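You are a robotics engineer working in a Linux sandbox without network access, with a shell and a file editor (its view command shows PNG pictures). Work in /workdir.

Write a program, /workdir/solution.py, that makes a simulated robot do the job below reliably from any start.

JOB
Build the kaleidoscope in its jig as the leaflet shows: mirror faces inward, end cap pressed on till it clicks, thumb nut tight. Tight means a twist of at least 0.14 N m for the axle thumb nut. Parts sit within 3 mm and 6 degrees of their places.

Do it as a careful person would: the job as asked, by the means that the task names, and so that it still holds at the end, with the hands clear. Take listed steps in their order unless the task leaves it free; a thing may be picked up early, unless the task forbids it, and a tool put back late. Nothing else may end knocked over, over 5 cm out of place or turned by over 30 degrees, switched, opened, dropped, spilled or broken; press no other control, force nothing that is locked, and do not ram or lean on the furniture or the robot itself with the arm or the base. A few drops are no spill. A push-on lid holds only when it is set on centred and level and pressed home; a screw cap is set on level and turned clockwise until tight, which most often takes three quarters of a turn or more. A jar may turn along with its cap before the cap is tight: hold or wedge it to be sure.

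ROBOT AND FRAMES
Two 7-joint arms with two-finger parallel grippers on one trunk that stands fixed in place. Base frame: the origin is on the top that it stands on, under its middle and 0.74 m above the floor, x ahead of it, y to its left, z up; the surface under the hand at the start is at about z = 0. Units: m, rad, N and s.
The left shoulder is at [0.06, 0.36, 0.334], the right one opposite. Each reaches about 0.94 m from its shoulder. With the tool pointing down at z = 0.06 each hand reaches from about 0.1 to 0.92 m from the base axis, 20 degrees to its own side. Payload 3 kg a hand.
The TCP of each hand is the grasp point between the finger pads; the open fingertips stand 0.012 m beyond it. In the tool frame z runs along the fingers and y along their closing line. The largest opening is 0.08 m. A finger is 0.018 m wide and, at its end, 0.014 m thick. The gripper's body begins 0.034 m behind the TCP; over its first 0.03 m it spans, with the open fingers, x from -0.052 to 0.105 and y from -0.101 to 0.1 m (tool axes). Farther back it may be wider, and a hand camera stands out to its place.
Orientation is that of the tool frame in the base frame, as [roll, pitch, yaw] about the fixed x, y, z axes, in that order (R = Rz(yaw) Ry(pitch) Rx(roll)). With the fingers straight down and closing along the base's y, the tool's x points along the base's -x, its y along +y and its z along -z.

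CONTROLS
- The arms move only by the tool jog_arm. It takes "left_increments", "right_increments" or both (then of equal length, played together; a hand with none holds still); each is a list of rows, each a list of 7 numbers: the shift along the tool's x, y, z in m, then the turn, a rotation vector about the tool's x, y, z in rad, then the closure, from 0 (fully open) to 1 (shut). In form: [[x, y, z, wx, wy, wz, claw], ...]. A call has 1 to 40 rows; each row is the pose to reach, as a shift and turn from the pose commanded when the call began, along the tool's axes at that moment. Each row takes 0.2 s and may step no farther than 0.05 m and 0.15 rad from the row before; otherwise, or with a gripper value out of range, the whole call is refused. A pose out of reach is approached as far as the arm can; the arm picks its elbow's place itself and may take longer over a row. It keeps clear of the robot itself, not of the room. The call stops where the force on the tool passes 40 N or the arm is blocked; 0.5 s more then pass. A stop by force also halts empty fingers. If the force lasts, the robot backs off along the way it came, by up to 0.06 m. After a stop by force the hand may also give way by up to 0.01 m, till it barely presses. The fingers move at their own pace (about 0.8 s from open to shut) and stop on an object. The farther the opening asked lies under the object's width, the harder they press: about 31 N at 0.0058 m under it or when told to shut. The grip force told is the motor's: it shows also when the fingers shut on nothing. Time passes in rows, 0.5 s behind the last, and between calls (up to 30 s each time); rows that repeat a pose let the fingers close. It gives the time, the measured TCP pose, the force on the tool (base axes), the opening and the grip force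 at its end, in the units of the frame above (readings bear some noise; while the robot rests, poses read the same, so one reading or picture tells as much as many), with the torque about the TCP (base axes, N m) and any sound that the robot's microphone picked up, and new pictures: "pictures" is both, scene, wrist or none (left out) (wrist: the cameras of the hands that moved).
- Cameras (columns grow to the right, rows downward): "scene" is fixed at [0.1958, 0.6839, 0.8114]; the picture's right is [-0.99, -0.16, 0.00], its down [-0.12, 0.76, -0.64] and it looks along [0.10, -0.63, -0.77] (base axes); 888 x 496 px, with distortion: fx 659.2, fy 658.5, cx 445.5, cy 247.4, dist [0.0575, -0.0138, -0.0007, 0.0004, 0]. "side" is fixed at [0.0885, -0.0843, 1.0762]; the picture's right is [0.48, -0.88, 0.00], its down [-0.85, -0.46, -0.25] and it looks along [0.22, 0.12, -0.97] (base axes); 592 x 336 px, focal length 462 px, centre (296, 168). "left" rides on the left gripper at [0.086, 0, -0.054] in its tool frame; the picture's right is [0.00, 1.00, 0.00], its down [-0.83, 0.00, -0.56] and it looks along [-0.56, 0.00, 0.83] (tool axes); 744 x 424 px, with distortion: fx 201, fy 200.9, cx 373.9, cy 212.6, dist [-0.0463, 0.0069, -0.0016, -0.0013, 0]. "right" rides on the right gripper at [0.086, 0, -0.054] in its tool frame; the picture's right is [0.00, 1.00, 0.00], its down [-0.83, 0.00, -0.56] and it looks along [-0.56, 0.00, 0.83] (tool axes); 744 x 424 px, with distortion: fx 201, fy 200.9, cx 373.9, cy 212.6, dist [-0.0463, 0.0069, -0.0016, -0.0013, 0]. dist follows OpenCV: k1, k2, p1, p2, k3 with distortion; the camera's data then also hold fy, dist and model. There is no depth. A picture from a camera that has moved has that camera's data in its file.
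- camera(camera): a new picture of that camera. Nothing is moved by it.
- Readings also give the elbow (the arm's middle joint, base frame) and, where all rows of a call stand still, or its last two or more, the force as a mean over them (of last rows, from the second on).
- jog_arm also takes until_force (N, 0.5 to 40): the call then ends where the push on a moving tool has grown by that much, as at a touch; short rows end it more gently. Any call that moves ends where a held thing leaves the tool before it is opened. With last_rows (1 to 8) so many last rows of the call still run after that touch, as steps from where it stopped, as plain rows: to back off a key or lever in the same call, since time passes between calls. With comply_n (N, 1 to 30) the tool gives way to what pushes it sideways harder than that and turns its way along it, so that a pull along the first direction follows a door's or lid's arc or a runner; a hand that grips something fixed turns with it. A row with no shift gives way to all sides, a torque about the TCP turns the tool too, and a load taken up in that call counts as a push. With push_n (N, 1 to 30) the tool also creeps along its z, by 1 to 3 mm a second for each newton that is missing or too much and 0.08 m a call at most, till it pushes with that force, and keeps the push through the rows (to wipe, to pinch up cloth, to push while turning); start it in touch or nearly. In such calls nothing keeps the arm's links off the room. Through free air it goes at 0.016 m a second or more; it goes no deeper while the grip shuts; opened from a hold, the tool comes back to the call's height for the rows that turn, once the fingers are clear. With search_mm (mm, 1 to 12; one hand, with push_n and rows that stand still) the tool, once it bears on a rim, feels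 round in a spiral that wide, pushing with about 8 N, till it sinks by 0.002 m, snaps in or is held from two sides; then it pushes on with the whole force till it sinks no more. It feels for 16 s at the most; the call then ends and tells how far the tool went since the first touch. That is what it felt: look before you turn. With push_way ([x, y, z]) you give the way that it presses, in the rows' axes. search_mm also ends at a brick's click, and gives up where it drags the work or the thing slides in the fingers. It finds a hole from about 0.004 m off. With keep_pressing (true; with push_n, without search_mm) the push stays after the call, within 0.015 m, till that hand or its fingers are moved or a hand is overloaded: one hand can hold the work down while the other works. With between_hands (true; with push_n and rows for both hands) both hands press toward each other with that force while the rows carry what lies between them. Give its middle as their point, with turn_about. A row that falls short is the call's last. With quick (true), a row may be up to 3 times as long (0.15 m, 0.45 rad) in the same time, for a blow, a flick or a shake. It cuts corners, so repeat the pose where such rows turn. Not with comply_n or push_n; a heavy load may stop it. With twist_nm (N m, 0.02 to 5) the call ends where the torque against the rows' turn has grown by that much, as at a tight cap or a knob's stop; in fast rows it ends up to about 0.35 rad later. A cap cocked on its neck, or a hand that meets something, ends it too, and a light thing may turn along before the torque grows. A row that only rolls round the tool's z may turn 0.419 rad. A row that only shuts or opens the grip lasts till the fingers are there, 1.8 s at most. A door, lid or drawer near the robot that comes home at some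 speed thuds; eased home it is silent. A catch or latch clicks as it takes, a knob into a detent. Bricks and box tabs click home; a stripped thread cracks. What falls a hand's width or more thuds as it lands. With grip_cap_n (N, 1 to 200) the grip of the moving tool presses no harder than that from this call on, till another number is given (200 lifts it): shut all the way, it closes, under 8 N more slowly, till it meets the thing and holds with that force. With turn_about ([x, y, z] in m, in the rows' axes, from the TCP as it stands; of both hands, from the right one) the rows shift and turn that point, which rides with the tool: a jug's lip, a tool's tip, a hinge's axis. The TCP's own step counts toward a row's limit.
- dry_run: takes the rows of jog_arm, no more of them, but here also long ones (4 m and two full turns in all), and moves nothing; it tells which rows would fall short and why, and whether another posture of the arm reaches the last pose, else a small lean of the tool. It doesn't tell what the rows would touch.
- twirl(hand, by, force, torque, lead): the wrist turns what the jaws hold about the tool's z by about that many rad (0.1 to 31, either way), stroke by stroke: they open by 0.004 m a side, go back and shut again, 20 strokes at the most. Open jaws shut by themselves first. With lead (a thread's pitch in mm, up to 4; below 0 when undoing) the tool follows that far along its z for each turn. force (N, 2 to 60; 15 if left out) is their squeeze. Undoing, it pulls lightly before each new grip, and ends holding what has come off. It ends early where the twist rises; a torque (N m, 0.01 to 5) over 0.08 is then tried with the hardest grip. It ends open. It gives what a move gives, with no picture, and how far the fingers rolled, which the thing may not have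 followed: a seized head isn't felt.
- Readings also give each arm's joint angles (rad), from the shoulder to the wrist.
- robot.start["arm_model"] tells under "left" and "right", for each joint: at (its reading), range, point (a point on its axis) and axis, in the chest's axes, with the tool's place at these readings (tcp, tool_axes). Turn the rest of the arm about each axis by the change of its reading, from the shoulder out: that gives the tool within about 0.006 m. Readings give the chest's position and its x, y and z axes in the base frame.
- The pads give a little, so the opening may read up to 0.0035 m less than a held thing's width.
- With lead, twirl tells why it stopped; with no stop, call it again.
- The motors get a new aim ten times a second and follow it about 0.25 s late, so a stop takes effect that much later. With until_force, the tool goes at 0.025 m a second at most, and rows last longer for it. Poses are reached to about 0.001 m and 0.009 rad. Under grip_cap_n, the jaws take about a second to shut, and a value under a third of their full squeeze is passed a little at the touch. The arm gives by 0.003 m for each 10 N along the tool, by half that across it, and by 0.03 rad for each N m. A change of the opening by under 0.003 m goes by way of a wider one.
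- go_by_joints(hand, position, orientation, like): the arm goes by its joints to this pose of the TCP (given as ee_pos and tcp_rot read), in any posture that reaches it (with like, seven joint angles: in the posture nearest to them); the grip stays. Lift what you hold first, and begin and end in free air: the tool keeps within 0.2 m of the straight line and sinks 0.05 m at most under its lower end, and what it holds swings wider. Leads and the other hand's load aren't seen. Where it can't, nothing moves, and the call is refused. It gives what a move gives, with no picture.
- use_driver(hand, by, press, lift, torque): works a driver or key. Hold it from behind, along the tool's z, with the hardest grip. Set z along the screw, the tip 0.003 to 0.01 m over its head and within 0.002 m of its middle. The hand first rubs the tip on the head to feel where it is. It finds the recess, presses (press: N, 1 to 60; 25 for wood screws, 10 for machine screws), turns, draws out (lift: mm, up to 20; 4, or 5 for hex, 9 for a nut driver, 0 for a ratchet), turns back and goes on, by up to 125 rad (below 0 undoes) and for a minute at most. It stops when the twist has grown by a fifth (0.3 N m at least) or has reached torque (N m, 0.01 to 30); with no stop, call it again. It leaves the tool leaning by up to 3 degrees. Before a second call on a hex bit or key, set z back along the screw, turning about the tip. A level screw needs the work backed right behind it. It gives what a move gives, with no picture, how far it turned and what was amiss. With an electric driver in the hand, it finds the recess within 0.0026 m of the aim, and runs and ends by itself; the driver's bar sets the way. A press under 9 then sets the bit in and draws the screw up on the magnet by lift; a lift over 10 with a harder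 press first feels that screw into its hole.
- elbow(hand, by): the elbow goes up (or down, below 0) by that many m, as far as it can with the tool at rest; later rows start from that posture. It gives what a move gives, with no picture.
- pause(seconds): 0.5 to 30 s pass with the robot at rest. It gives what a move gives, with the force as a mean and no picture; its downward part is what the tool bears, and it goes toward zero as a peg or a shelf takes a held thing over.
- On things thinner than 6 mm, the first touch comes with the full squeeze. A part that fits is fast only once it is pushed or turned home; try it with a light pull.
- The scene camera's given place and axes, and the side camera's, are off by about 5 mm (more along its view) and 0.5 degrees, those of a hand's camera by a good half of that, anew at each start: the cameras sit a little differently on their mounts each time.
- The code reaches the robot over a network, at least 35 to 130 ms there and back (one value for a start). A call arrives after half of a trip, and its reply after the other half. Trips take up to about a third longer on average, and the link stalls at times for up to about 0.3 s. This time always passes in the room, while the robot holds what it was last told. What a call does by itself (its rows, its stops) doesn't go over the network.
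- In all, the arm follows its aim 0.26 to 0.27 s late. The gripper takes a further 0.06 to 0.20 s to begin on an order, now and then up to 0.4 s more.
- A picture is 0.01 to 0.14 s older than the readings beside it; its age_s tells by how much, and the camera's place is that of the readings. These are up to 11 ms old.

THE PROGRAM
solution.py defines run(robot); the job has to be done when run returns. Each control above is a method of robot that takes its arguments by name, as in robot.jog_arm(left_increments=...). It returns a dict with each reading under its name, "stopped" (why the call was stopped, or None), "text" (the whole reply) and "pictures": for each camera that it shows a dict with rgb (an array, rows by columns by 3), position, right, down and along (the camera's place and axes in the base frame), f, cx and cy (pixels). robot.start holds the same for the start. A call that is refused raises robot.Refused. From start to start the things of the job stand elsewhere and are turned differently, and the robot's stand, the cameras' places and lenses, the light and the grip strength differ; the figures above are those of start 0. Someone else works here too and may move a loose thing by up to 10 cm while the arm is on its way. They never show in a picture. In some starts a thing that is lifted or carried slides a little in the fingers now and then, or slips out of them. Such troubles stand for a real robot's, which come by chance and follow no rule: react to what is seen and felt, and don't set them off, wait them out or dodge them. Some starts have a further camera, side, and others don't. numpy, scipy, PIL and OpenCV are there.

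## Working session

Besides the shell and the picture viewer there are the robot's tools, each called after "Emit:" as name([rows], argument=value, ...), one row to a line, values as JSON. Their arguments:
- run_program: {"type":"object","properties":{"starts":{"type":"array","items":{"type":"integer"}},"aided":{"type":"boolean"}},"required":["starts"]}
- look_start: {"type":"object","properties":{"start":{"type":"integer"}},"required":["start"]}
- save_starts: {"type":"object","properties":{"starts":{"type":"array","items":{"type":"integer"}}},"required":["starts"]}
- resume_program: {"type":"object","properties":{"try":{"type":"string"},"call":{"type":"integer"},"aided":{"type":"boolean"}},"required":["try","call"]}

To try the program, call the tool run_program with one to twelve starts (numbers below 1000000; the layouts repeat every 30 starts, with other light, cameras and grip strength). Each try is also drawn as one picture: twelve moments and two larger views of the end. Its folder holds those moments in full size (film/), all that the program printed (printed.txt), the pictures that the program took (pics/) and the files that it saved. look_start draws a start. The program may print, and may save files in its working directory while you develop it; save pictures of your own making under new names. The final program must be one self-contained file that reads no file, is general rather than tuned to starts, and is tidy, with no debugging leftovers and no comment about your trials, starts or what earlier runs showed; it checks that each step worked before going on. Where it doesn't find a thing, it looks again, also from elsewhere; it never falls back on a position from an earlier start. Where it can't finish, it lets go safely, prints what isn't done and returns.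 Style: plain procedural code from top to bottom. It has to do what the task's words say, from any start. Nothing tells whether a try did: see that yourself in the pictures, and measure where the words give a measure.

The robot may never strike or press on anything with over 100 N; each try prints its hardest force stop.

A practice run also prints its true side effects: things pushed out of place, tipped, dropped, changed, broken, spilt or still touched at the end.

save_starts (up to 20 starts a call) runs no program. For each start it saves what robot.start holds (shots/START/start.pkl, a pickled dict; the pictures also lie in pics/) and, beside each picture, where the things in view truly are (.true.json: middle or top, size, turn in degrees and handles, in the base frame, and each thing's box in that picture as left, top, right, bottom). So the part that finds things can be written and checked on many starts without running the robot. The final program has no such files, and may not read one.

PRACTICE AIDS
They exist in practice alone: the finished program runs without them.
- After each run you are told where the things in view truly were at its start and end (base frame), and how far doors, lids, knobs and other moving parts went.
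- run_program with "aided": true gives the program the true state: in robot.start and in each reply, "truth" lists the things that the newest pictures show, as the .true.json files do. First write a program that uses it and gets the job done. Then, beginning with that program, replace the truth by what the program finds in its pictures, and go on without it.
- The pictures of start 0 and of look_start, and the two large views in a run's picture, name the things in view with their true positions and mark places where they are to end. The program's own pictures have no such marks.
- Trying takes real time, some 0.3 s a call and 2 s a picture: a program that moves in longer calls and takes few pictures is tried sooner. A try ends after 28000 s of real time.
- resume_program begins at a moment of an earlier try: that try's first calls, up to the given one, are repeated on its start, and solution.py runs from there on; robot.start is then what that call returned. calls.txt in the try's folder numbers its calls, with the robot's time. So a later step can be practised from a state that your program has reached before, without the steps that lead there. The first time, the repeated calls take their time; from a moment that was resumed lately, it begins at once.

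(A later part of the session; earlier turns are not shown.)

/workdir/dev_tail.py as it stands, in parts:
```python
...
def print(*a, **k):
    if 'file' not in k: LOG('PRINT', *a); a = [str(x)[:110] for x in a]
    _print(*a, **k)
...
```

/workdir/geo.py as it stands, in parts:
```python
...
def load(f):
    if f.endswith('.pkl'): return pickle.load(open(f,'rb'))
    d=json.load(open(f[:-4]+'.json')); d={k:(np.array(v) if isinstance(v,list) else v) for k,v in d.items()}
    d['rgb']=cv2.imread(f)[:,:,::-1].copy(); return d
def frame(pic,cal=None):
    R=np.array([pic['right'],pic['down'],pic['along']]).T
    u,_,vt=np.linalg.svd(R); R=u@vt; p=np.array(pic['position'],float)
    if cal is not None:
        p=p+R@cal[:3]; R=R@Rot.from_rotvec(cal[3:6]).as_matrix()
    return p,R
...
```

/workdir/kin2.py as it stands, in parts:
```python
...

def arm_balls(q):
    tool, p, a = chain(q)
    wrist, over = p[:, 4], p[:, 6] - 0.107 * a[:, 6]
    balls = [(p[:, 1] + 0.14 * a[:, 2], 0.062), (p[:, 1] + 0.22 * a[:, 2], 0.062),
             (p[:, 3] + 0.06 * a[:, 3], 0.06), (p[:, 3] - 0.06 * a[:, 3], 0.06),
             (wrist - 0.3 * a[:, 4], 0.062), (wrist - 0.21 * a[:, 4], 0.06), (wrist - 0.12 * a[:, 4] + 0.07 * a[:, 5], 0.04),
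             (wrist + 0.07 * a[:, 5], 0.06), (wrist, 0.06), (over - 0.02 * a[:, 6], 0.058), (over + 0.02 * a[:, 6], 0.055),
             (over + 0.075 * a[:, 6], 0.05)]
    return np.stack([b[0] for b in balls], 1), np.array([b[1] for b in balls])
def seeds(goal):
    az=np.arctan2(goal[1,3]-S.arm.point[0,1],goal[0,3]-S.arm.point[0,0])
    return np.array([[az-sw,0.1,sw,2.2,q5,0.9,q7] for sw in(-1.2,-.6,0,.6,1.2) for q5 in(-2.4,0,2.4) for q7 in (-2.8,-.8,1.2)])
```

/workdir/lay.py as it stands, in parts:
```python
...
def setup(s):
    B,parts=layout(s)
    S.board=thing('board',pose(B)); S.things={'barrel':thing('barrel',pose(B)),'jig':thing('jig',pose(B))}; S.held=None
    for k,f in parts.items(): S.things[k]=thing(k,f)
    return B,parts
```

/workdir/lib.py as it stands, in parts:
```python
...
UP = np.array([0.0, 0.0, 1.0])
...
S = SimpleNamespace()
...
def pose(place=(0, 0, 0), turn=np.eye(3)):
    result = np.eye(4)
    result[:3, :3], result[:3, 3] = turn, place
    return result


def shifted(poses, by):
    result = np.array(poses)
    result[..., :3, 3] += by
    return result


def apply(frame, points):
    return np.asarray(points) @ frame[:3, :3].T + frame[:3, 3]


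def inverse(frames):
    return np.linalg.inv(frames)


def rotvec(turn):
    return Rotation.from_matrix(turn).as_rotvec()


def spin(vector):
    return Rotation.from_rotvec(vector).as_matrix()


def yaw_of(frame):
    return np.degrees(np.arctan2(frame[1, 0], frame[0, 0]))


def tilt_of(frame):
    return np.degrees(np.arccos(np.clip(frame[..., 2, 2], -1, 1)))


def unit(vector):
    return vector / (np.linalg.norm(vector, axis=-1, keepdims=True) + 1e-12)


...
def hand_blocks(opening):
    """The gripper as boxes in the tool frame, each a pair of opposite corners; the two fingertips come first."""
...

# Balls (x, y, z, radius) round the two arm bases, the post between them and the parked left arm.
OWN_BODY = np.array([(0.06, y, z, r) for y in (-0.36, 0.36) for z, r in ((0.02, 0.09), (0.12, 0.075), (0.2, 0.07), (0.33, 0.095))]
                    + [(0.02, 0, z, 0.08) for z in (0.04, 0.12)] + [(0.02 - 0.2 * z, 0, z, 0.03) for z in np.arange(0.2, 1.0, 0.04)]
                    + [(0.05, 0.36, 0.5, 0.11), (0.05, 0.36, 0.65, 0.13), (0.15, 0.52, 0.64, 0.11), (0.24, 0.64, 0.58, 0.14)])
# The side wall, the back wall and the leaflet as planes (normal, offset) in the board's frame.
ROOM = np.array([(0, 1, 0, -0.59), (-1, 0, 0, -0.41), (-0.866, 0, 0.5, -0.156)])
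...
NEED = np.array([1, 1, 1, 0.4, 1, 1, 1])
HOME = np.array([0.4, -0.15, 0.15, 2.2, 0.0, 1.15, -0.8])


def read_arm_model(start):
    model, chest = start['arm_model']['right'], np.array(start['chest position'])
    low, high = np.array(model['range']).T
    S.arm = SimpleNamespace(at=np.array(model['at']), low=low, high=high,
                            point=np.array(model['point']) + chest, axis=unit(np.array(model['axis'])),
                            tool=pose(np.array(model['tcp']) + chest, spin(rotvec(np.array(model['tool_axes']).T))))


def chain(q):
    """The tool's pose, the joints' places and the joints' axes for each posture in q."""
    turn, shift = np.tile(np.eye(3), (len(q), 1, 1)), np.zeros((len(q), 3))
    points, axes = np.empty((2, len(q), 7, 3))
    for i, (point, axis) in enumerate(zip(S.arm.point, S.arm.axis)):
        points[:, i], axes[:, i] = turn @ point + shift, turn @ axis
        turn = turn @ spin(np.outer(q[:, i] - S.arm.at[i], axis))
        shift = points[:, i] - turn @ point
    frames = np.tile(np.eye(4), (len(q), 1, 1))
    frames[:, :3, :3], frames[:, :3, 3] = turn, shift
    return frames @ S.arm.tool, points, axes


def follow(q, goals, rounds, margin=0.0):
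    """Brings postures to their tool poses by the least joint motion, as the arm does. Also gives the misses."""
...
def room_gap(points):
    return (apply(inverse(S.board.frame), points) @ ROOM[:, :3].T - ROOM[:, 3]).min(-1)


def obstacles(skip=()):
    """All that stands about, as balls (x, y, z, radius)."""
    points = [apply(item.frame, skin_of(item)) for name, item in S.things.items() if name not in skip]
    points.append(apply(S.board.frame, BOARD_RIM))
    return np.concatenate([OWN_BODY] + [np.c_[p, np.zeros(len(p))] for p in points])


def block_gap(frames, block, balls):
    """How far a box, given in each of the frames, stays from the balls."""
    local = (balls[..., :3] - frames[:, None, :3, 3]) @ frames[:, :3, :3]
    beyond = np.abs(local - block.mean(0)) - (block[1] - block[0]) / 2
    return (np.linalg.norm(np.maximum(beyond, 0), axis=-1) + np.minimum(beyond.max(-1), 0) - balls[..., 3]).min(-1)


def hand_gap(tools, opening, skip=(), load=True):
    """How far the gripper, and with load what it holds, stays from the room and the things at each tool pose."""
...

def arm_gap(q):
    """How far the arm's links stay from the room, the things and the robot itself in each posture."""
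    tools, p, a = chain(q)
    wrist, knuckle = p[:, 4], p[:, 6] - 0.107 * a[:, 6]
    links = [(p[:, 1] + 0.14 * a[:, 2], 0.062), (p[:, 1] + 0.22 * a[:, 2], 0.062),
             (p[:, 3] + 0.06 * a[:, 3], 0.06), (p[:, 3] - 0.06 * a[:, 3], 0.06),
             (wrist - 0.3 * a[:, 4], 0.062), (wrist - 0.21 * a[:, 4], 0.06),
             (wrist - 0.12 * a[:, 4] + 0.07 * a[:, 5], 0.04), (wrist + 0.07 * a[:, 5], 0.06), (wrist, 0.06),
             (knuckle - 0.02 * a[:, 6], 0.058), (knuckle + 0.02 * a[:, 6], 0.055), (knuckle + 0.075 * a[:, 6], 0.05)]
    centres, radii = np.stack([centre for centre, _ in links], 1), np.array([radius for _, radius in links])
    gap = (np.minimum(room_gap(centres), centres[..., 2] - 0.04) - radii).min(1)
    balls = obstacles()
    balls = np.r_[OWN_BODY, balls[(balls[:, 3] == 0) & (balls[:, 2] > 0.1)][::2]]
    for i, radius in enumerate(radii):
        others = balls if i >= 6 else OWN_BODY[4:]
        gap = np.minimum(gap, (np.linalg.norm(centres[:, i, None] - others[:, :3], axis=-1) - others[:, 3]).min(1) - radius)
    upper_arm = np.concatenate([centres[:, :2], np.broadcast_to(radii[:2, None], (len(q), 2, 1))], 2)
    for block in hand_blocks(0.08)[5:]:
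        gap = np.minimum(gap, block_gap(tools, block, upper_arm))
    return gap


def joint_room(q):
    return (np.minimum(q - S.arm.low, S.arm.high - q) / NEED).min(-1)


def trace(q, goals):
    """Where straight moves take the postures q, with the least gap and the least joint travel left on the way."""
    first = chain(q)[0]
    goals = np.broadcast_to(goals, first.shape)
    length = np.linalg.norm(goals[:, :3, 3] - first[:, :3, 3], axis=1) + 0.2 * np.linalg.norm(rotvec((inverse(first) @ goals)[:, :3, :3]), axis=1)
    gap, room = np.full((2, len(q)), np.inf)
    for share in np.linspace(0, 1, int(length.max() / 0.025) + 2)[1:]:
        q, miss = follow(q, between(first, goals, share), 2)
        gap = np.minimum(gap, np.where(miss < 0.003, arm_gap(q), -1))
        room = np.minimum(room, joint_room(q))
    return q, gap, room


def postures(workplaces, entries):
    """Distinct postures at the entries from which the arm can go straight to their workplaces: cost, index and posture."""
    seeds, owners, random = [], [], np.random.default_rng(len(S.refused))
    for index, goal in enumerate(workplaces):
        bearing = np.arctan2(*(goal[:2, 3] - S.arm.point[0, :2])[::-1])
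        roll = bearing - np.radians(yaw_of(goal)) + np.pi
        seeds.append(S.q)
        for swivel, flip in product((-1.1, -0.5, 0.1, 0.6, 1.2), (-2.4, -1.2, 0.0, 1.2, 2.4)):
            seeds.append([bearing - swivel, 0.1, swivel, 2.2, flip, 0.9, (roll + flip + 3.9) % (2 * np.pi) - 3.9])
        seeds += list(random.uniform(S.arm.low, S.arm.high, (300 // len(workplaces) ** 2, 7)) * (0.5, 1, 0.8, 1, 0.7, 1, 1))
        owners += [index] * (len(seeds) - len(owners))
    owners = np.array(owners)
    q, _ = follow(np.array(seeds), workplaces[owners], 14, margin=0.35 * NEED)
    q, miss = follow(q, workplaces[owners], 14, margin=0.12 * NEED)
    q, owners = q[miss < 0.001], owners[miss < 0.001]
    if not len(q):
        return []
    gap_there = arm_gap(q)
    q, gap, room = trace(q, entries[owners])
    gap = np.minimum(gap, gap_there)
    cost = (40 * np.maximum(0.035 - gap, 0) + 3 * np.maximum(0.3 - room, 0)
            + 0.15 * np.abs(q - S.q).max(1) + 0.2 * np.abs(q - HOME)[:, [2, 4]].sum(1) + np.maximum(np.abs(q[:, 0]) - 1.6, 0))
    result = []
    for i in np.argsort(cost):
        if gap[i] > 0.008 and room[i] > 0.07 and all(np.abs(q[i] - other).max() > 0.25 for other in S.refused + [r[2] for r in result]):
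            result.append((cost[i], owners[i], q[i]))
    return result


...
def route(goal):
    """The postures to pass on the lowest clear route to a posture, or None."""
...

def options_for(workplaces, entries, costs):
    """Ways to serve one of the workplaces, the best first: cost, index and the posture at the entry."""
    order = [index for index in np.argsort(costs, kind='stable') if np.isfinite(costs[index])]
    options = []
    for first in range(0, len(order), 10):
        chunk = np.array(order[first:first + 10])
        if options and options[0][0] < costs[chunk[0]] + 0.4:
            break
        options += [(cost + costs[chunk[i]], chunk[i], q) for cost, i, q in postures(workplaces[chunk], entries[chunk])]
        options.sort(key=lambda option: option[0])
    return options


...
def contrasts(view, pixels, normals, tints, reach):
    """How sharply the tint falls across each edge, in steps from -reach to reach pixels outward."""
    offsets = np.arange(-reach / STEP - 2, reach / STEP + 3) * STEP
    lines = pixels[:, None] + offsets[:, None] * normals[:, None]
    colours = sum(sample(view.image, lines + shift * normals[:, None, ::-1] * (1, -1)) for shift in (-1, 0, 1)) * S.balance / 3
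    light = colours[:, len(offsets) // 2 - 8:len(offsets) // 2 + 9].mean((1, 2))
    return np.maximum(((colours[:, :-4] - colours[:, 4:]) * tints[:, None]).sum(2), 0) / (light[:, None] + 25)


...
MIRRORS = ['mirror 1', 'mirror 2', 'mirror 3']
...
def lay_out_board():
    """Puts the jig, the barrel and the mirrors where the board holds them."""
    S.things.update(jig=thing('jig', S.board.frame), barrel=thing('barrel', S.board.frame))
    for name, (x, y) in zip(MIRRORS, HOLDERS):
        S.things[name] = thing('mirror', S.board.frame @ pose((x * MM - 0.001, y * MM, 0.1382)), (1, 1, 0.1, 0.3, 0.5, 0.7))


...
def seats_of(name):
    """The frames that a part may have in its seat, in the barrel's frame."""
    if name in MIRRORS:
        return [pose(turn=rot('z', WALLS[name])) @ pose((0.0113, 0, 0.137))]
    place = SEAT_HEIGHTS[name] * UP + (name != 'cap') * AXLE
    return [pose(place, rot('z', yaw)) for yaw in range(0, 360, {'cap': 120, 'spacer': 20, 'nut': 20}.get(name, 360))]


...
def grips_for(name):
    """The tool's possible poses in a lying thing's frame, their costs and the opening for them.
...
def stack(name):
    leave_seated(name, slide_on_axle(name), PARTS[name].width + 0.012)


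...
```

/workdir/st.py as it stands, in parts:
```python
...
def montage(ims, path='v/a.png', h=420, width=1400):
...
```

View /workdir/v/a.png

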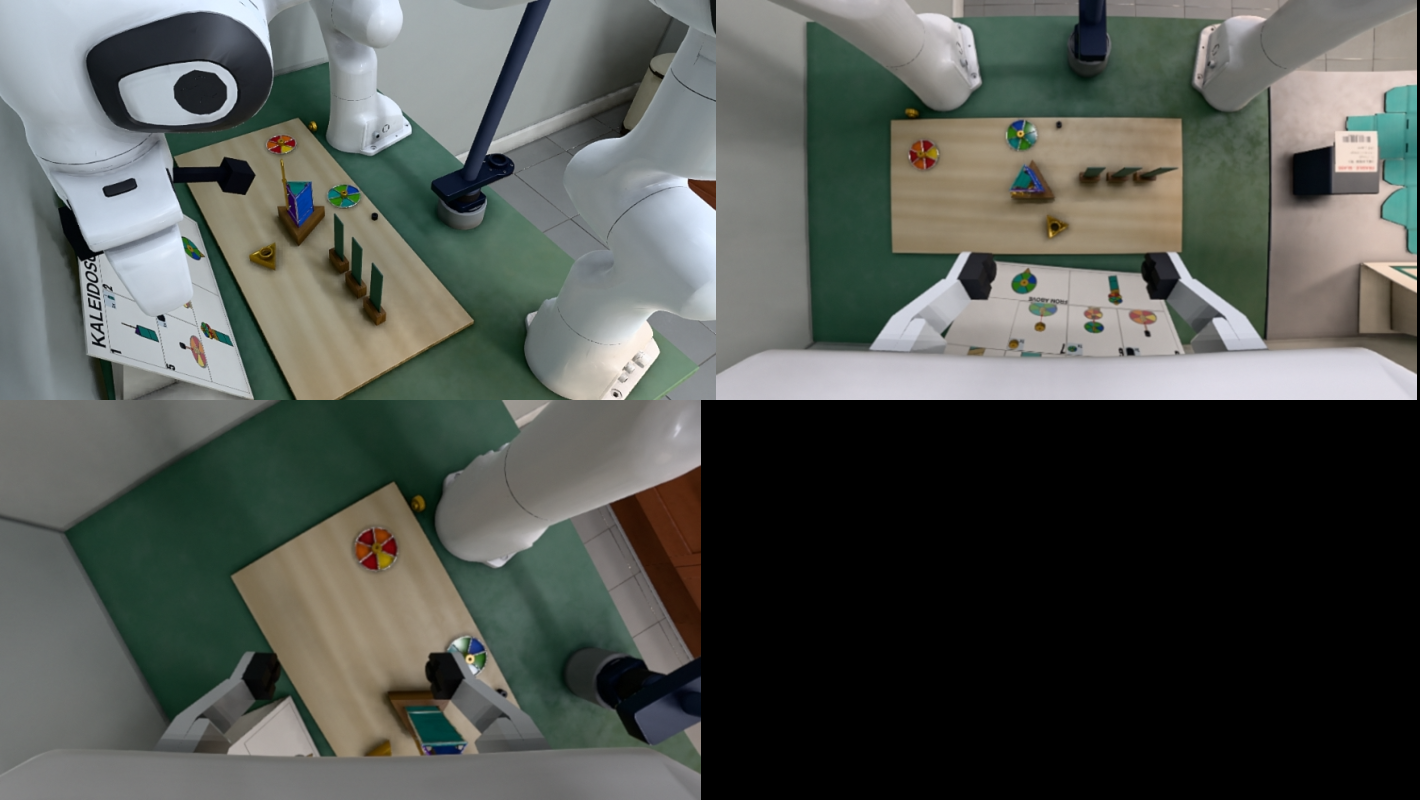

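```bash
cd /workdir && cp -r src src_032 && ls src && python - <<'E'
import re
p='src/c_plan.py'; s=open(p).read()
a=s.index("# Balls (x, y, z, radius) round the two arm bases"); b=s.index("# The side wall")
s=s[:a]+'''# Balls (x, y, z, radius) round the two arm bases and the post between them.
STAND = np.array([(0.06, y, z, r) for y in (-0.36, 0.36) for z, r in ((0.02, 0.078), (0.08, 0.072), (0.14, 0.066), (0.2, 0.066), (0.33, 0.095))]
                 + [(0.06, y, 0.02, 0.08) for y in (-0.31, 0.31)] + [(0.02, 0, z, 0.08) for z in (0.04, 0.12)]
                 + [(0.02 - 0.2 * z, 0, z, 0.03) for z in np.arange(0.2, 1.0, 0.04)])
'''+s[b:]
s=s.replace('''HOME = np.array([0.4, -0.15, 0.15, 2.2, 0.0, 1.15, -0.8])
''','''HOME = np.array([0.4, -0.15, 0.15, 2.2, 0.0, 1.15, -0.8])
PARKED = {'left': np.array([-1.05, -0.35, 0, 2.25, 0, 1.25, -1.05]), 'right': np.array([0, -0.9, 0, 1.7, 0, 1.1, -0.8])}
''')
a=s.index("def read_arm_model"); b=s.index("def chain")
s=s[:a]+'''def read_arm(start, hand):
    """An arm's model. The two are mirror images, which sense tells apart. mount and balance correct its camera."""
    model, chest = start['arm_model'][hand], np.array(start['chest position'])
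    low, high = np.array(model['range']).T
    return SimpleNamespace(hand=hand, at=np.array(model['at']), low=low, high=high, sense=np.sign(model['axis'][0][2]),
                           point=np.array(model['point']) + chest, axis=unit(np.array(model['axis'])),
                           tool=pose(np.array(model['tcp']) + chest, spin(rotvec(np.array(model['tool_axes']).T))),
                           mount=np.eye(4), balance=np.ones(3), calibrated=False, refused=[])


'''+s[b:]
s=s.replace("np.concatenate([OWN_BODY] +","np.concatenate([S.body] +")
a=s.index("def arm_gap"); b=s.index("def joint_room")
s=s[:a]+'''def arm_balls(q):
    """The tool's pose in each posture, and balls round the links from the upper arm to the hand."""
    tools, p, a = chain(q)
    a[:, ::2] *= S.arm.sense
    wrist, knuckle = p[:, 4], p[:, 6] - 0.107 * a[:, 6]
    links = [(p[:, 1] + 0.14 * a[:, 2], 0.062), (p[:, 1] + 0.22 * a[:, 2], 0.062),
             (p[:, 3] + 0.06 * a[:, 3], 0.06), (p[:, 3] - 0.06 * a[:, 3], 0.06),
             (wrist - 0.3 * a[:, 4], 0.062), (wrist - 0.21 * a[:, 4], 0.06),
             (wrist - 0.12 * a[:, 4] + 0.07 * a[:, 5], 0.04), (wrist + 0.07 * a[:, 5], 0.06), (wrist, 0.06),
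             (knuckle - 0.02 * a[:, 6], 0.058), (knuckle + 0.02 * a[:, 6], 0.055), (knuckle + 0.075 * a[:, 6], 0.05)]
    return tools, np.stack([np.c_[centre, np.full(len(q), radius)] for centre, radius in links], 1)


def arm_gap(q):
    """How far the arm's links stay from the room, the things and the robot itself in each posture."""
    tools, links = arm_balls(q)
    gap = (np.minimum(room_gap(links[..., :3]), links[..., 2] - 0.04) - links[..., 3]).min(1)
    balls = obstacles()
    balls = np.r_[S.body, balls[(balls[:, 3] == 0) & (balls[:, 2] > 0.1)][::2]]
    off_base = S.body[np.abs(S.body[:, 1] - S.arm.point[0, 1]) > 0.1]
    for i, link in enumerate(links.transpose(1, 0, 2)):
        others = balls if i >= 6 else off_base
        gap = np.minimum(gap, (np.linalg.norm(link[:, None, :3] - others[:, :3], axis=-1) - others[:, 3]).min(1) - link[:, 3])
    for block in hand_blocks(0.08)[5:]:
        gap = np.minimum(gap, block_gap(tools, block, links[:, :2]))
    return gap


def switch_arm(hand):
    """Plans for that arm from now on, with the other one parked."""
    S.arm = S.arms['left' if hand == 'right' else 'right']
    tools, links = arm_balls(PARKED[S.arm.hand][None])
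    S.body = np.r_[STAND, links[0], [(*apply(tools[0], (0.015, 0, -0.06)), 0.125)]]
    S.arm = S.arms[hand]


'''+s[b:]
s=s.replace('''        gap = np.minimum(gap, np.where(miss < 0.003, arm_gap(q), -1))
        room = np.minimum(room, joint_room(q))
''','''        gap = np.minimum(gap, np.where(miss < 0.003, arm_gap(q), np.inf))
        room = np.minimum(room, np.where(miss < 0.003, joint_room(q), -1))
''')
s=s.replace("np.random.default_rng(len(S.refused))","np.random.default_rng(len(S.arm.refused))").replace("S.refused","S.arm.refused")
s=s.replace('''        bearing = np.arctan2(*(goal[:2, 3] - S.arm.point[0, :2])[::-1])
        roll = bearing - np.radians(yaw_of(goal)) + np.pi
''','''        bearing = S.arm.sense * np.arctan2(*(goal[:2, 3] - S.arm.point[0, :2])[::-1])
        roll = bearing - S.arm.sense * np.radians(yaw_of(goal)) + np.pi
''')
open(p,'w').write(s)
for f in ('d_move','e_see','f_find','g_look','h_hand','i_job'):
    p='src/%s.py'%f; s=open(p).read()
    s=s.replace('S.mount','S.arm.mount').replace('S.balance','S.arm.balance').replace('OWN_BODY','S.body').replace('S.refused','S.arm.refused')
    open(p,'w').write(s)
E
cat > src/d_move.py <<'E'


# ---------------------------------------------------------------- moving

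class Setback(Exception):
    """A step did not work out; it may be tried again."""


class NoWay(Setback):
    """The arm at work cannot do what was planned."""


def reading(name):
    return S.reply[f'{S.arm.hand}_{name}']


def note(reply, goal=None):
    """Takes the readings from a reply; goal is the pose that was asked for."""
    S.reply = reply
    S.tool = pose(reading('ee_pos'), Rotation.from_euler('xyz', reading('tcp_rot')).as_matrix())
    S.aim = S.tool if goal is None or reply['stopped'] else goal
    S.q, S.width = np.array(reading('joint angles')), reading('grip_width')
    if S.held:
        S.held.frame = S.tool @ S.grip
        if S.width < 0.006:
            S.held = None
            raise Setback('the part has slipped out of the fingers')
    return reply


def play(rows, goal, **options):
    return note(S.robot.jog_arm(**{f'{S.arm.hand}_increments': [[*row, S.closure] for row in rows]}, **options), goal)


def by_joints(goal, like):
    reply = note(S.robot.go_by_joints(hand=S.arm.hand, position=goal[:3, 3].tolist(), like=like.tolist(),
                                      orientation=Rotation.from_matrix(goal[:3, :3]).as_euler('xyz').tolist()), goal)
    if reply['stopped']:
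        raise Setback('the arm was stopped on its way: ' + reply['stopped'])


def jog(goal, step=0.03, force=8):
    """A straight move of the tool that ends early at a touch of that force. Tells whether it touched."""
    if trace(S.q[None], goal)[1][0] < min(0, arm_gap(S.q[None])[0] - 0.004):
        raise NoWay('the arm has no room for a straight move')
    move = inverse(S.aim) @ goal
    move = np.r_[move[:3, 3], rotvec(move[:3, :3])]
    count = int(min(38, max(np.linalg.norm(move[:3]) / step, np.linalg.norm(move[3:]) / 0.12) + 1))
    stopped = play([(move * min(k / count, 1)).tolist() for k in range(1, count + 2)], goal, until_force=force)['stopped']
    if stopped and 'as much as was asked' not in stopped:
        raise Setback('the hand was stopped: ' + stopped)
    if not stopped and np.linalg.norm((goal - S.tool)[:3, 3]) > 0.008:
        S.aim = S.tool
        raise NoWay('the arm fell short in a straight move')
    return bool(stopped)


def settle(goal):
    """A short move through free air that ends more exactly than rows do."""
    try:
        by_joints(goal, follow(S.q[None], goal, 6)[0][0])
    except S.robot.Refused:
        jog(goal)


def stand(rows, **options):
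    """Rows that ask for no motion, for the fingers or for pressing."""
    play([[0] * 6] * rows, None if options else S.aim, **options)


def set_opening(opening):
    S.closure = float(1 - min(opening, 0.08) / 0.08)
    stand(5)


def travel(postures_to_pass):
    """Takes the arm through postures, in shorter strides where long ones are refused. Tells whether it arrived."""
    for last in postures_to_pass:
        first, done, stride = S.q, 0.0, 1.2
        length = np.abs(last - first).max() + 1e-6
        while done < 0.999:
            share = done + (1 - done) / np.ceil((1 - done) * length / stride)
            q = first + share * (last - first)
            try:
                by_joints(chain(q[None])[0][0], q)
                done = share
            except S.robot.Refused:
                stride = (share - done) * length / 2.9
                if stride < 0.05:
                    S.arm.refused.append(q)
                    return False
    return True


def go_to_best(workplaces, entries, costs, limit=np.inf):
    """Goes to the entry of the best workplace that the arm can serve at a cost under the limit. Returns its index."""
    costs = np.array(costs, float)
    for _ in range(3):
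        for cost, index, q in options_for(workplaces, entries, costs, limit)[:5]:
            way = route(q)
            if not way:
                costs[index] += 1
            elif travel(way):
                return index
            else:
                break
    raise NoWay('the arm cannot get there')


def rise(least=0.04):
    """Lifts the hand straight up until it, and what it holds, is well clear of everything."""
    lifts = np.arange(least, 0.15, 0.01)
    gaps = hand_gap(np.array([shifted(S.aim, lift * UP) for lift in lifts]), max(S.width, 0.01))
    if jog(shifted(S.aim, lifts[np.argmax(gaps > 0.005)] * UP), step=0.01, force=12):
        raise Setback('the hand caught on something as it rose')


def park():
    for _ in range(3):
        way = route(PARKED[S.arm.hand])
        if way and travel(way):
            return
        rise()
    raise Setback('the arm cannot be parked')


def use_hand(hand):
    """Changes over to that hand, if the other one is at work."""
    if hand != S.arm.hand:
        park()
        switch_arm(hand)
        note(S.reply)
        S.closure = float(np.clip(1 - S.width / 0.08, 0, 1))
E
python - <<'E'
p='/workdir/src/c_plan.py'; s=open(p).read()
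a=s.index("def options_for")
s=s[:a]+'''def options_for(workplaces, entries, costs, limit):
    """Ways to serve one of the workplaces at a cost under the limit, the best first: cost, index and the posture at the entry."""
    order = [index for index in np.argsort(costs, kind='stable') if costs[index] < limit]
    options = []
    for first in range(0, len(order), 10):
        chunk = np.array(order[first:first + 10])
        if options and options[0][0] < costs[chunk[0]] + 0.4:
            break
        options += [(cost + costs[chunk[i]], chunk[i], q) for cost, i, q in postures(workplaces[chunk], entries[chunk])]
        options.sort(key=lambda option: option[0])
    return [option for option in options if option[0] < limit]
'''
open(p,'w').write(s)
E
cat src/[a-h]_*.py > lib.py
cat > q10.py <<'E'
import pickle,time,sys
from lay import *
np.set_printoptions(precision=2, suppress=True, linewidth=220)
st=pickle.load(open('shots/0/start.pkl','rb'))
S.arms={h:read_arm(st,h) for h in ('left','right')}; S.seated=[]
def plan(name,hand):
    switch_arm(hand); S.q=HOME if hand=='right' else PARKED['left']; S.width=.04
    t=time.time()
    grips,costs,opening=grips_for(name); w=S.things[name].frame@grips
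    if hand=='left': costs=np.where(np.isfinite(costs),(180-tilt_of(w))/60,np.inf)
    o=options_for(w,shifted(w,.06*UP),costs,np.inf)
    if not o: return 'none %4.1fs'%(time.time()-t),9
    c,i,q=o[0]
    return '%.2f(%.2f) lean%2d room%.2f gap%.3f %s %s %4.1fs'%(c,costs[i],180-tilt_of(w[i]),joint_room(q),arm_gap(q[None])[0],q,'' if route(q) else 'NOROUTE',time.time()-t),c
for s in map(int,sys.argv[1:]):
    B,parts=setup(s); lay_out_board()
    for name in ('cap','red wheel','spacer','green wheel','nut'):
        if name not in parts: continue
        r=np.linalg.norm(parts[name][:2,3]-(0.06,-0.36))
        if name=='cap' or True:
            for m in MIRRORS: S.things[m].frame=pose(B)@seats_of(m)[0]
        a,c=plan(name,'right')
        if c>1.0: print(s,name,'r%.3f'%r,'R',a,'\n                      L',plan(name,'left')[0],flush=True)
        S.things[name].frame=pose(B)@seats_of(name)[0]
E
(python q10.py 0 1 2 3 4 5 6 7 8 9 10 11 12 13 14 > o1.txt 2>&1 &  python q10.py 15 16 17 18 19 20 21 22 23 24 25 26 27 28 29 > o2.txt 2>&1; wait); cat o1.txt o2.txt
```

```text
a_head.py
b_shapes.py
c_plan.py
d_move.py
e_see.py
f_find.py
g_look.py
h_hand.py
i_job.py
0 spacer r0.566 R none  1.7s 
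                      L none  1.7s
0 green wheel r0.195 R 3.17(2.97) lean41 room0.29 gap0.049 [-0.04 -0.05  0.14  2.92  0.37  0.97 -0.33]   1.3s 
                      L 0.42(0.05) lean 3 room1.03 gap0.045 [ 1.22  0.7   0.09  1.71 -0.06  0.68 -0.24]   1.2s
0 nut r0.434 R 1.31(-0.04) lean 0 room0.91 gap0.028 [ 1.03  0.19  0.09  2.61 -0.05  0.34  1.12]   2.3s 
                      L 1.03(0.33) lean20 room0.32 gap0.064 [-0.67 -0.33  1.96  2.91  0.14 -0.05  0.98]   2.5s
1 nut r0.188 R 3.51(2.23) lean 9 room0.28 gap0.037 [ 1.52  0.34 -1.57  2.89 -2.54 -0.29  0.92]   1.0s 
                      L 0.37(0.00) lean 0 room0.34 gap0.036 [ 1.22  0.96  0.14  1.23 -0.14  0.96 -3.31]   1.3s
2 red wheel r0.209 R 1.25(-0.04) lean 0 room0.26 gap0.056 [ 1.27  0.17 -1.24  2.82 -2.59 -0.31 -0.39]   0.5s 
                      L 0.37(0.00) lean 0 room0.94 gap0.056 [ 1.21  0.78  0.08  1.54 -0.08  0.82 -0.88]   1.4s
2 spacer r0.369 R 1.01(0.01) lean 0 room0.55 gap0.040 [ 0.68  0.07  0.13  2.82 -0.04  0.26  0.03]   2.0s 
                      L 0.73(0.17) lean 9 room0.40 gap0.057 [ 1.62  0.4  -0.5   2.33  0.04  0.48  1.68]   2.3s
2 nut r0.512 R none  1.5s 
                      L none  1.6s
3 red wheel r0.233 R 1.10(-0.29) lean 0 room0.22 gap0.080 [ 0.97  0.19 -0.98  2.73 -2.64 -0.34 -1.75]   1.4s 
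                      L 0.36(0.00) lean 0 room0.89 gap0.080 [ 1.13  0.84  0.15  1.44 -0.15  0.87 -0.28]   1.6s
3 spacer r0.134 R 4.21(2.33) lean 9 room0.25 gap0.023 [ 0.96  0.22 -1.03  2.93 -2.58 -0.33 -0.62]   0.9s 
                      L 0.70(0.33) lean19 room0.80 gap0.061 [ 0.99  0.93  0.43  1.42 -0.01  0.95 -1.88]   1.9s
4 nut r0.520 R none  1.3s 
                      L none  1.4s
5 red wheel r0.170 R 3.72(3.20) lean45 room0.21 gap0.075 [ 0.07 -0.06  0.32  2.95  0.4   1.01  0.11]   1.7s 
                      L 0.60(0.17) lean 9 room1.01 gap0.053 [ 1.35  0.55  0.    2.02  0.22  0.44 -0.76]   2.3s
5 spacer r0.206 R 1.16(-0.00) lean 0 room0.28 gap0.054 [-1.59  0.17  1.19  2.83  2.56 -0.29  1.11] NOROUTE  1.9s 
                      L 0.81(0.33) lean19 room0.44 gap0.036 [ 1.11  1.28  0.5   0.82 -0.42  0.79 -0.3 ]   0.8s
5 green wheel r0.243 R 1.07(-0.11) lean17 room0.29 gap0.057 [-0.37 -0.49  1.65  2.79 -2.42 -0.29  0.88]   1.2s 
                      L 0.39(0.03) lean 1 room1.03 gap0.081 [ 1.28  0.32  0.1   2.38  0.    0.46 -1.77]   1.4s
6 red wheel r0.184 R 3.72(2.03) lean16 room0.29 gap0.028 [-1.06 -0.15  2.42  2.92  2.51 -0.28  0.69] NOROUTE  2.5s 
                      L 0.42(0.07) lean 3 room1.17 gap0.041 [ 1.23  0.56  0.11  1.95  0.02  0.65 -1.83]   1.4s
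6 green wheel r0.470 R 1.86(1.70) lean 0 room0.98 gap0.071 [ 0.11  0.26  0.23  2.5  -0.15  0.4  -0.09]   1.4s 
                      L 0.45(0.17) lean 9 room0.86 gap0.085 [ 0.74  0.87  0.18  1.36 -0.04  1.05  0.66]   1.5s
6 nut r0.192 R 1.59(-0.08) lean 0 room0.15 gap0.040 [ 1.04  0.12 -1.16  2.85 -2.72 -0.27 -1.15]   0.4s 
                      L 0.37(0.00) lean 0 room0.83 gap0.040 [ 1.18  0.9   0.17  1.35 -0.17  0.91 -0.61]   1.1s
7 green wheel r0.200 R 1.14(-0.20) lean 0 room0.24 gap0.048 [-0.95  0.15  1.29  2.84  2.63 -0.3  -1.82] NOROUTE  2.2s 
                      L 0.36(0.00) lean 0 room0.91 gap0.048 [ 1.19  0.82  0.13  1.48 -0.13  0.85 -0.44]   1.5s
7 nut r0.239 R 1.19(-0.09) lean 0 room0.23 gap0.087 [-1.35  0.24  1.03  2.73  2.52 -0.35 -2.06]   0.5s 
                      L 0.88(0.50) lean29 room0.52 gap0.036 [ 1.28  1.15  0.07  1.07 -0.09  0.41 -3.12]   1.5s
8 red wheel r0.246 R 1.17(-0.16) lean 0 room0.21 gap0.093 [-1.12  0.23  0.96  2.7   2.6  -0.36 -1.93]   0.4s 
                      L 0.54(0.17) lean 9 room0.41 gap0.058 [ 1.25  1.22  0.08  0.79 -0.06  0.97 -3.24]   0.5s
8 spacer r0.448 R 2.99(2.67) lean20 room1.02 gap0.058 [-0.56  0.41  0.93  2.53  0.04  0.44 -1.85]   1.4s 
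                      L 0.79(0.33) lean19 room0.80 gap0.058 [ 0.36  0.92  0.7   1.5  -0.49  1.28 -2.7 ]   2.0s
8 green wheel r0.266 R 1.31(-0.13) lean 0 room0.19 gap0.074 [ 1.38  0.25 -0.78  2.62 -2.67 -0.38 -3.23] NOROUTE  2.8s 
                      L 0.39(0.00) lean 0 room0.40 gap0.072 [ 1.26  0.46 -0.04  2.12  0.03  0.56 -3.25]   1.8s
9 red wheel r0.258 R 1.05(-0.14) lean14 room0.33 gap0.081 [-0.69 -0.37  1.74  2.76 -2.48 -0.25  0.97]   0.8s 
                      L 0.44(0.10) lean 6 room1.08 gap0.105 [ 1.03  0.36  0.26  2.32  0.02  0.5  -1.88]   1.1s
9 spacer r0.279 R 6.17(5.14) lean 0 room0.25 gap0.089 [ 1.56  0.9  -1.43  2.94  1.55  0.89  0.55]   1.0s 
                      L none  0.1s
9 green wheel r0.286 R 1.34(-0.29) lean 0 room0.11 gap0.132 [-0.49  0.27  0.59  2.54  2.76 -0.4  -0.04]   0.5s 
                      L 0.35(0.00) lean 0 room0.69 gap0.113 [ 1.11  1.04  0.13  1.07 -0.14  1.04 -1.14]   1.4s
9 nut r0.175 R 3.61(3.17) lean37 room0.19 gap0.082 [-0.33 -0.09  0.14  2.96 -0.01  0.93 -0.02]   0.9s 
                      L 0.51(0.17) lean 9 room0.68 gap0.040 [ 1.19  1.04  0.2   1.1  -0.    0.99 -1.48]   2.1s
10 red wheel r0.557 R 2.92(2.75) lean29 room1.07 gap0.069 [0.69 0.66 0.15 1.73 0.04 1.27 0.25]   1.7s 
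                      L 0.30(0.00) lean 0 room0.97 gap0.040 [ 0.43  0.25  0.23  2.5  -0.15  0.4  -1.26]   1.5s
11 red wheel r0.278 R 3.28(2.37) lean 9 room0.36 gap0.074 [ 1.08  0.11 -0.12  2.74 -2.45 -0.21  0.79] NOROUTE  2.6s 
                      L 0.43(0.07) lean 3 room0.99 gap0.066 [ 0.94  0.27  0.4   2.5  -0.09  0.41 -1.73]   1.4s
11 spacer r0.546 R 3.15(2.67) lean20 room0.92 gap0.060 [-0.03  0.8   0.9   1.92 -0.57  1.12  0.63]   1.5s 
                      L 0.76(0.33) lean20 room1.08 gap0.060 [0.05 0.41 0.57 2.32 0.17 0.63 0.99]   1.5s
11 green wheel r0.200 R 1.49(-0.17) lean 0 room0.13 gap0.048 [-0.43  0.12  1.15  2.82  2.73 -0.29 -0.83]   0.4s 
                      L 0.36(0.00) lean 0 room1.13 gap0.047 [ 1.18  0.6   0.12  1.88 -0.11  0.67  0.17]   1.1s
12 red wheel r0.525 R 1.87(-0.08) lean 0 room0.96 gap0.041 [ 1.81  0.77 -1.08  2.23  1.03  0.8  -1.28]   1.8s 
                      L 0.31(0.00) lean 0 room1.12 gap0.041 [ 0.54  0.44  0.21  2.18 -0.17  0.54 -1.23]   1.7s
12 spacer r0.424 R none  1.4s 
                      L none  1.5s
12 nut r0.257 R 1.40(-0.09) lean 0 room0.14 gap0.103 [-0.06  0.36  1.22  2.73  2.24 -0.44 -1.91] NOROUTE  4.0s 
                      L 0.36(0.00) lean 0 room1.07 gap0.086 [ 1.05  0.4   0.21  2.26 -0.18  0.49  0.84]   2.3s
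13 spacer r0.162 R 3.76(3.50) lean45 room0.31 gap0.092 [-0.34 -0.01  0.14  2.91 -0.02  1.02 -0.01]   0.9s 
                      L 0.57(0.17) lean 9 room0.70 gap0.037 [ 1.08  1.03  0.38  1.19 -0.2   0.91 -1.13]   1.4s
13 green wheel r0.297 R 1.01(-0.11) lean 0 room0.32 gap0.035 [-1.43  0.76  1.52  2.91 -1.38  0.78 -0.12]   2.8s 
                      L 0.83(0.33) lean20 room0.32 gap0.081 [ 0.85  0.81  0.43  1.52 -0.48  1.24 -3.33]   2.6s
13 nut r0.258 R 1.38(-0.10) lean 0 room0.14 gap0.106 [-1.42  0.36  1.2   2.72  2.25 -0.44 -2.09]   0.6s 
                      L 0.90(0.50) lean30 room0.58 gap0.048 [ 1.31  1.15 -0.02  1.06 -0.04  0.41 -3.04]   1.9s
14 red wheel r0.175 R 3.42(2.97) lean38 room0.19 gap0.082 [ 0.12 -0.1   0.15  2.96 -0.03  0.94 -0.04]   0.7s 
                      L 0.51(0.17) lean 9 room0.90 gap0.060 [ 1.13  0.82  0.2   1.47  0.01  0.94 -2.06]   1.2s
14 green wheel r0.503 R none  1.3s 
                      L none  1.3s
15 red wheel r0.188 R 1.74(-0.14) lean 0 room0.07 gap0.035 [-1.32  0.1   1.23  2.85  2.79 -0.27  1.16]   0.5s 
                      L 0.53(0.00) lean 0 room0.54 gap0.035 [ 1.02  1.19  0.61  0.95 -0.62  1.16 -1.71]   0.6s
15 green wheel r0.243 R 1.25(-0.14) lean 0 room0.18 gap0.074 [-0.04  0.28  1.21  2.75  2.38 -0.39  1.06] NOROUTE  3.5s 
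                      L 0.36(0.00) lean 0 room1.08 gap0.074 [ 1.14  0.39  0.16  2.26 -0.13  0.5  -0.4 ]   1.8s
15 nut r0.105 R none  0.0s 
                      L none  0.0s
16 red wheel r0.175 R 3.33(3.20) lean45 room0.40 gap0.066 [ 0.55 -0.    0.14  2.88 -0.03  1.05 -0.01]   0.7s 
                      L 0.51(0.17) lean10 room1.10 gap0.048 [ 1.12  0.62  0.22  1.83  0.03  0.8  -2.17]   1.3s
16 nut r0.221 R 1.20(-0.09) lean 0 room0.25 gap0.069 [ 1.12  0.21 -1.15  2.79 -2.51 -0.32  0.09]   0.6s 
                      L 0.36(0.00) lean 0 room0.90 gap0.069 [ 1.13  0.83  0.16  1.48 -0.16  0.85 -0.68]   1.3s
17 cap r0.232 R 1.11(0.28) lean20 room0.07 gap0.067 [ 0.26 -0.23  0.18  3.01  0.12  0.71  0.01]   1.7s 
                      L 0.36(0.00) lean 0 room1.09 gap0.079 [ 1.07  0.64  0.19  1.78 -0.17  0.74  0.09]   1.7s
17 spacer r0.345 R 1.23(0.06) lean 0 room0.37 gap0.037 [ 0.46  0.02  0.15  2.89 -0.01  0.23 -0.96]   2.0s 
                      L 0.95(0.50) lean30 room0.79 gap0.064 [ 0.51  0.94  0.73  1.5  -0.5   1.47  0.34]   2.1s
17 nut r0.228 R 1.15(-0.09) lean 0 room0.25 gap0.074 [-0.07  0.21  1.07  2.76  2.54 -0.33 -2.32] NOROUTE  3.0s 
                      L 0.36(0.00) lean 0 room1.13 gap0.075 [ 1.11  0.48  0.18  2.11 -0.16  0.56 -0.74]   2.0s
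18 green wheel r0.155 R 3.48(3.20) lean45 room0.25 gap0.089 [ 0.06 -0.05  0.14  2.94 -0.03  1.03 -0.02]   0.7s 
                      L 0.51(0.17) lean 9 room0.89 gap0.043 [ 1.16  0.83  0.2   1.46  0.02  0.91 -1.87]   1.0s
18 nut r0.490 R none  1.5s 
                      L none  1.5s
19 cap r0.175 R 3.33(3.20) lean45 room0.38 gap0.107 [ 0.16 -0.06  0.15  2.89 -0.07  1.1  -0.04]   1.0s 
                      L 0.50(0.17) lean 9 room0.92 gap0.056 [1.15 0.81 0.19 1.45 0.   1.   0.9 ]   0.8s
19 nut r0.548 R 3.24(2.38) lean 9 room0.96 gap0.043 [-0.25  0.77  0.95  2.04 -0.75  0.96  0.61]   1.7s 
                      L 0.90(0.33) lean19 room0.78 gap0.057 [-0.1   0.7   0.78  2.01 -0.23  0.76  1.3 ]   2.0s
20 red wheel r0.193 R 1.73(-0.16) lean 0 room0.08 gap0.041 [ 1.45  0.1  -1.17  2.84 -2.78 -0.28 -0.24] NOROUTE  2.5s 
                      L 0.52(0.17) lean 9 room0.97 gap0.045 [ 1.18  0.75  0.14  1.56 -0.08  1.    0.21]   1.8s
21 spacer r0.220 R 1.37(0.01) lean 0 room0.21 gap0.056 [-0.06  0.17  0.95  2.77  2.65 -0.3   1.31] NOROUTE  2.8s 
                      L 0.37(0.00) lean 0 room0.34 gap0.068 [ 1.2   0.52  0.09  2.05 -0.08  0.58 -3.31]   1.7s
21 nut r0.438 R none  1.6s 
                      L none  1.4s
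22 nut r0.234 R 1.71(-0.08) lean 0 room0.16 gap0.081 [ 1.83  0.18 -0.82  2.72 -2.7  -0.32  1.07] NOROUTE  3.5s 
                      L 0.37(0.00) lean 0 room1.03 gap0.081 [ 1.24  0.35  0.14  2.34 -0.11  0.46 -1.63]   2.5s
23 red wheel r0.242 R 1.12(-0.22) lean 0 room0.21 gap0.090 [-0.41  0.21  0.91  2.7   2.65 -0.35 -2.46]   0.6s 
                      L 0.36(0.00) lean 0 room0.47 gap0.090 [ 1.15  0.71  0.08  1.69 -0.08  0.75 -3.18]   1.9s
23 nut r0.240 R 1.19(-0.09) lean 0 room0.23 gap0.083 [ 0.09  0.24  1.03  2.73  2.51 -0.35 -2.06] NOROUTE  3.0s 
                      L 0.37(0.00) lean 0 room1.06 gap0.083 [ 1.08  0.42  0.21  2.23 -0.18  0.51  1.01]   1.6s
24 green wheel r0.533 R 2.79(2.37) lean20 room1.27 gap0.067 [0.51 0.46 0.25 2.11 0.23 0.82 0.73]   1.6s 
                      L 0.43(0.17) lean 9 room1.00 gap0.058 [ 0.08  0.35  0.59  2.43 -0.04  0.42 -1.58]   1.8s
24 nut r0.438 R 2.90(2.57) lean20 room0.93 gap0.053 [-0.46  0.38  0.97  2.6   0.11  0.35 -1.76]   1.5s 
                      L 0.92(0.33) lean20 room0.78 gap0.053 [ 0.26  0.78  0.76  1.8  -0.57  1.19 -2.87]   2.6s
25 green wheel r0.210 R 1.08(-0.16) lean 0 room0.26 gap0.058 [-0.96  0.18  1.26  2.82  2.57 -0.32 -1.3 ]   0.4s 
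                      L 0.37(0.00) lean 0 room0.87 gap0.058 [ 1.22  0.86  0.08  1.41 -0.08  0.88  0.33]   0.6s
26 spacer r0.468 R none  1.4s 
                      L none  1.4s
26 nut r0.238 R 1.18(-0.09) lean 0 room0.23 gap0.071 [ 0.12  0.21  0.9   2.72  2.63 -0.33  1.43] NOROUTE  3.4s 
                      L 0.37(0.00) lean 0 room0.35 gap0.085 [ 1.2   0.44  0.09  2.18 -0.07  0.53 -3.3 ]   2.2s
27 red wheel r0.444 R 1.84(1.70) lean 0 room0.94 gap0.085 [ 0.32  0.2   0.14  2.58 -0.08  0.36  0.01]   1.5s 
                      L 0.46(0.17) lean 9 room1.03 gap0.083 [ 0.82  0.7   0.1   1.66 -0.    0.95  0.38]   1.7s
27 spacer r0.259 R 1.49(0.01) lean 0 room0.14 gap0.069 [-0.38  0.36  1.19  2.72  2.25 -0.44 -2.1 ] NOROUTE  2.8s 
                      L 0.40(0.00) lean 0 room1.13 gap0.067 [ 0.83  0.6   0.39  1.96 -0.36  0.65 -1.36]   2.3s
27 green wheel r0.177 R 3.37(2.97) lean37 room0.21 gap0.084 [ 0.5  -0.09  0.14  2.95 -0.01  0.94 -0.02]   0.7s 
                      L 0.51(0.17) lean 9 room1.08 gap0.050 [1.12 0.65 0.21 1.79 0.01 0.83 0.9 ]   0.9s
27 nut r0.499 R none  1.5s 
                      L none  1.6s
28 red wheel r0.261 R 1.17(-0.26) lean 0 room0.20 gap0.065 [ 0.41  0.24 -0.84  2.64 -2.63 -0.38 -2.95]   0.5s 
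                      L 0.54(0.17) lean 9 room0.44 gap0.072 [ 1.23  1.22  0.08  0.78 -0.07  0.97 -3.21]   0.7s
28 spacer r0.491 R none  1.5s 
                      L none  1.4s
28 green wheel r0.169 R 3.33(3.20) lean45 room0.36 gap0.096 [ 0.2  -0.01  0.14  2.89 -0.02  1.05 -0.01]   0.7s 
                      L 0.51(0.17) lean 9 room0.95 gap0.053 [ 1.13  0.78  0.21  1.56  0.02  0.89 -2.03]   0.9s
28 nut r0.426 R none  1.7s 
                      L none  1.9s
```

```bash
cd /workdir && cat > q1.py <<'E'
from st import *
import glob,re
ims=[]
for run in ('032_start12','032_start7'):
    log=open('runs/%s/log.txt'%run).read()
    n=int(re.findall(r'> pick mirror 3\n(?:.*\n)*? +\d+ PIC (\d+)',log)[0])+1
    p=pickle.load(open('runs/%s/p%03d.pkl'%(run,n),'rb')); im=cv2.imdecode(p['rgb'],1)[...,::-1]
    im=(255*(im/255.)**.6).astype(np.uint8)
    ims.append(cv2.resize(im[40:200,150:450],None,fx=4.5,fy=4.5,interpolation=cv2.INTER_CUBIC))
    n=int(re.findall(r'> pick cap\n(?:.*\n)*? +\d+ PIC (\d+)',log)[0])
p=pickle.load(open('runs/032_start12/p022.pkl','rb')); im=cv2.imdecode(p['rgb'],1)[...,::-1]; ims.append(im.copy())
montage(ims,h=370)
E
python q1.py
```

```text
(no output)
```

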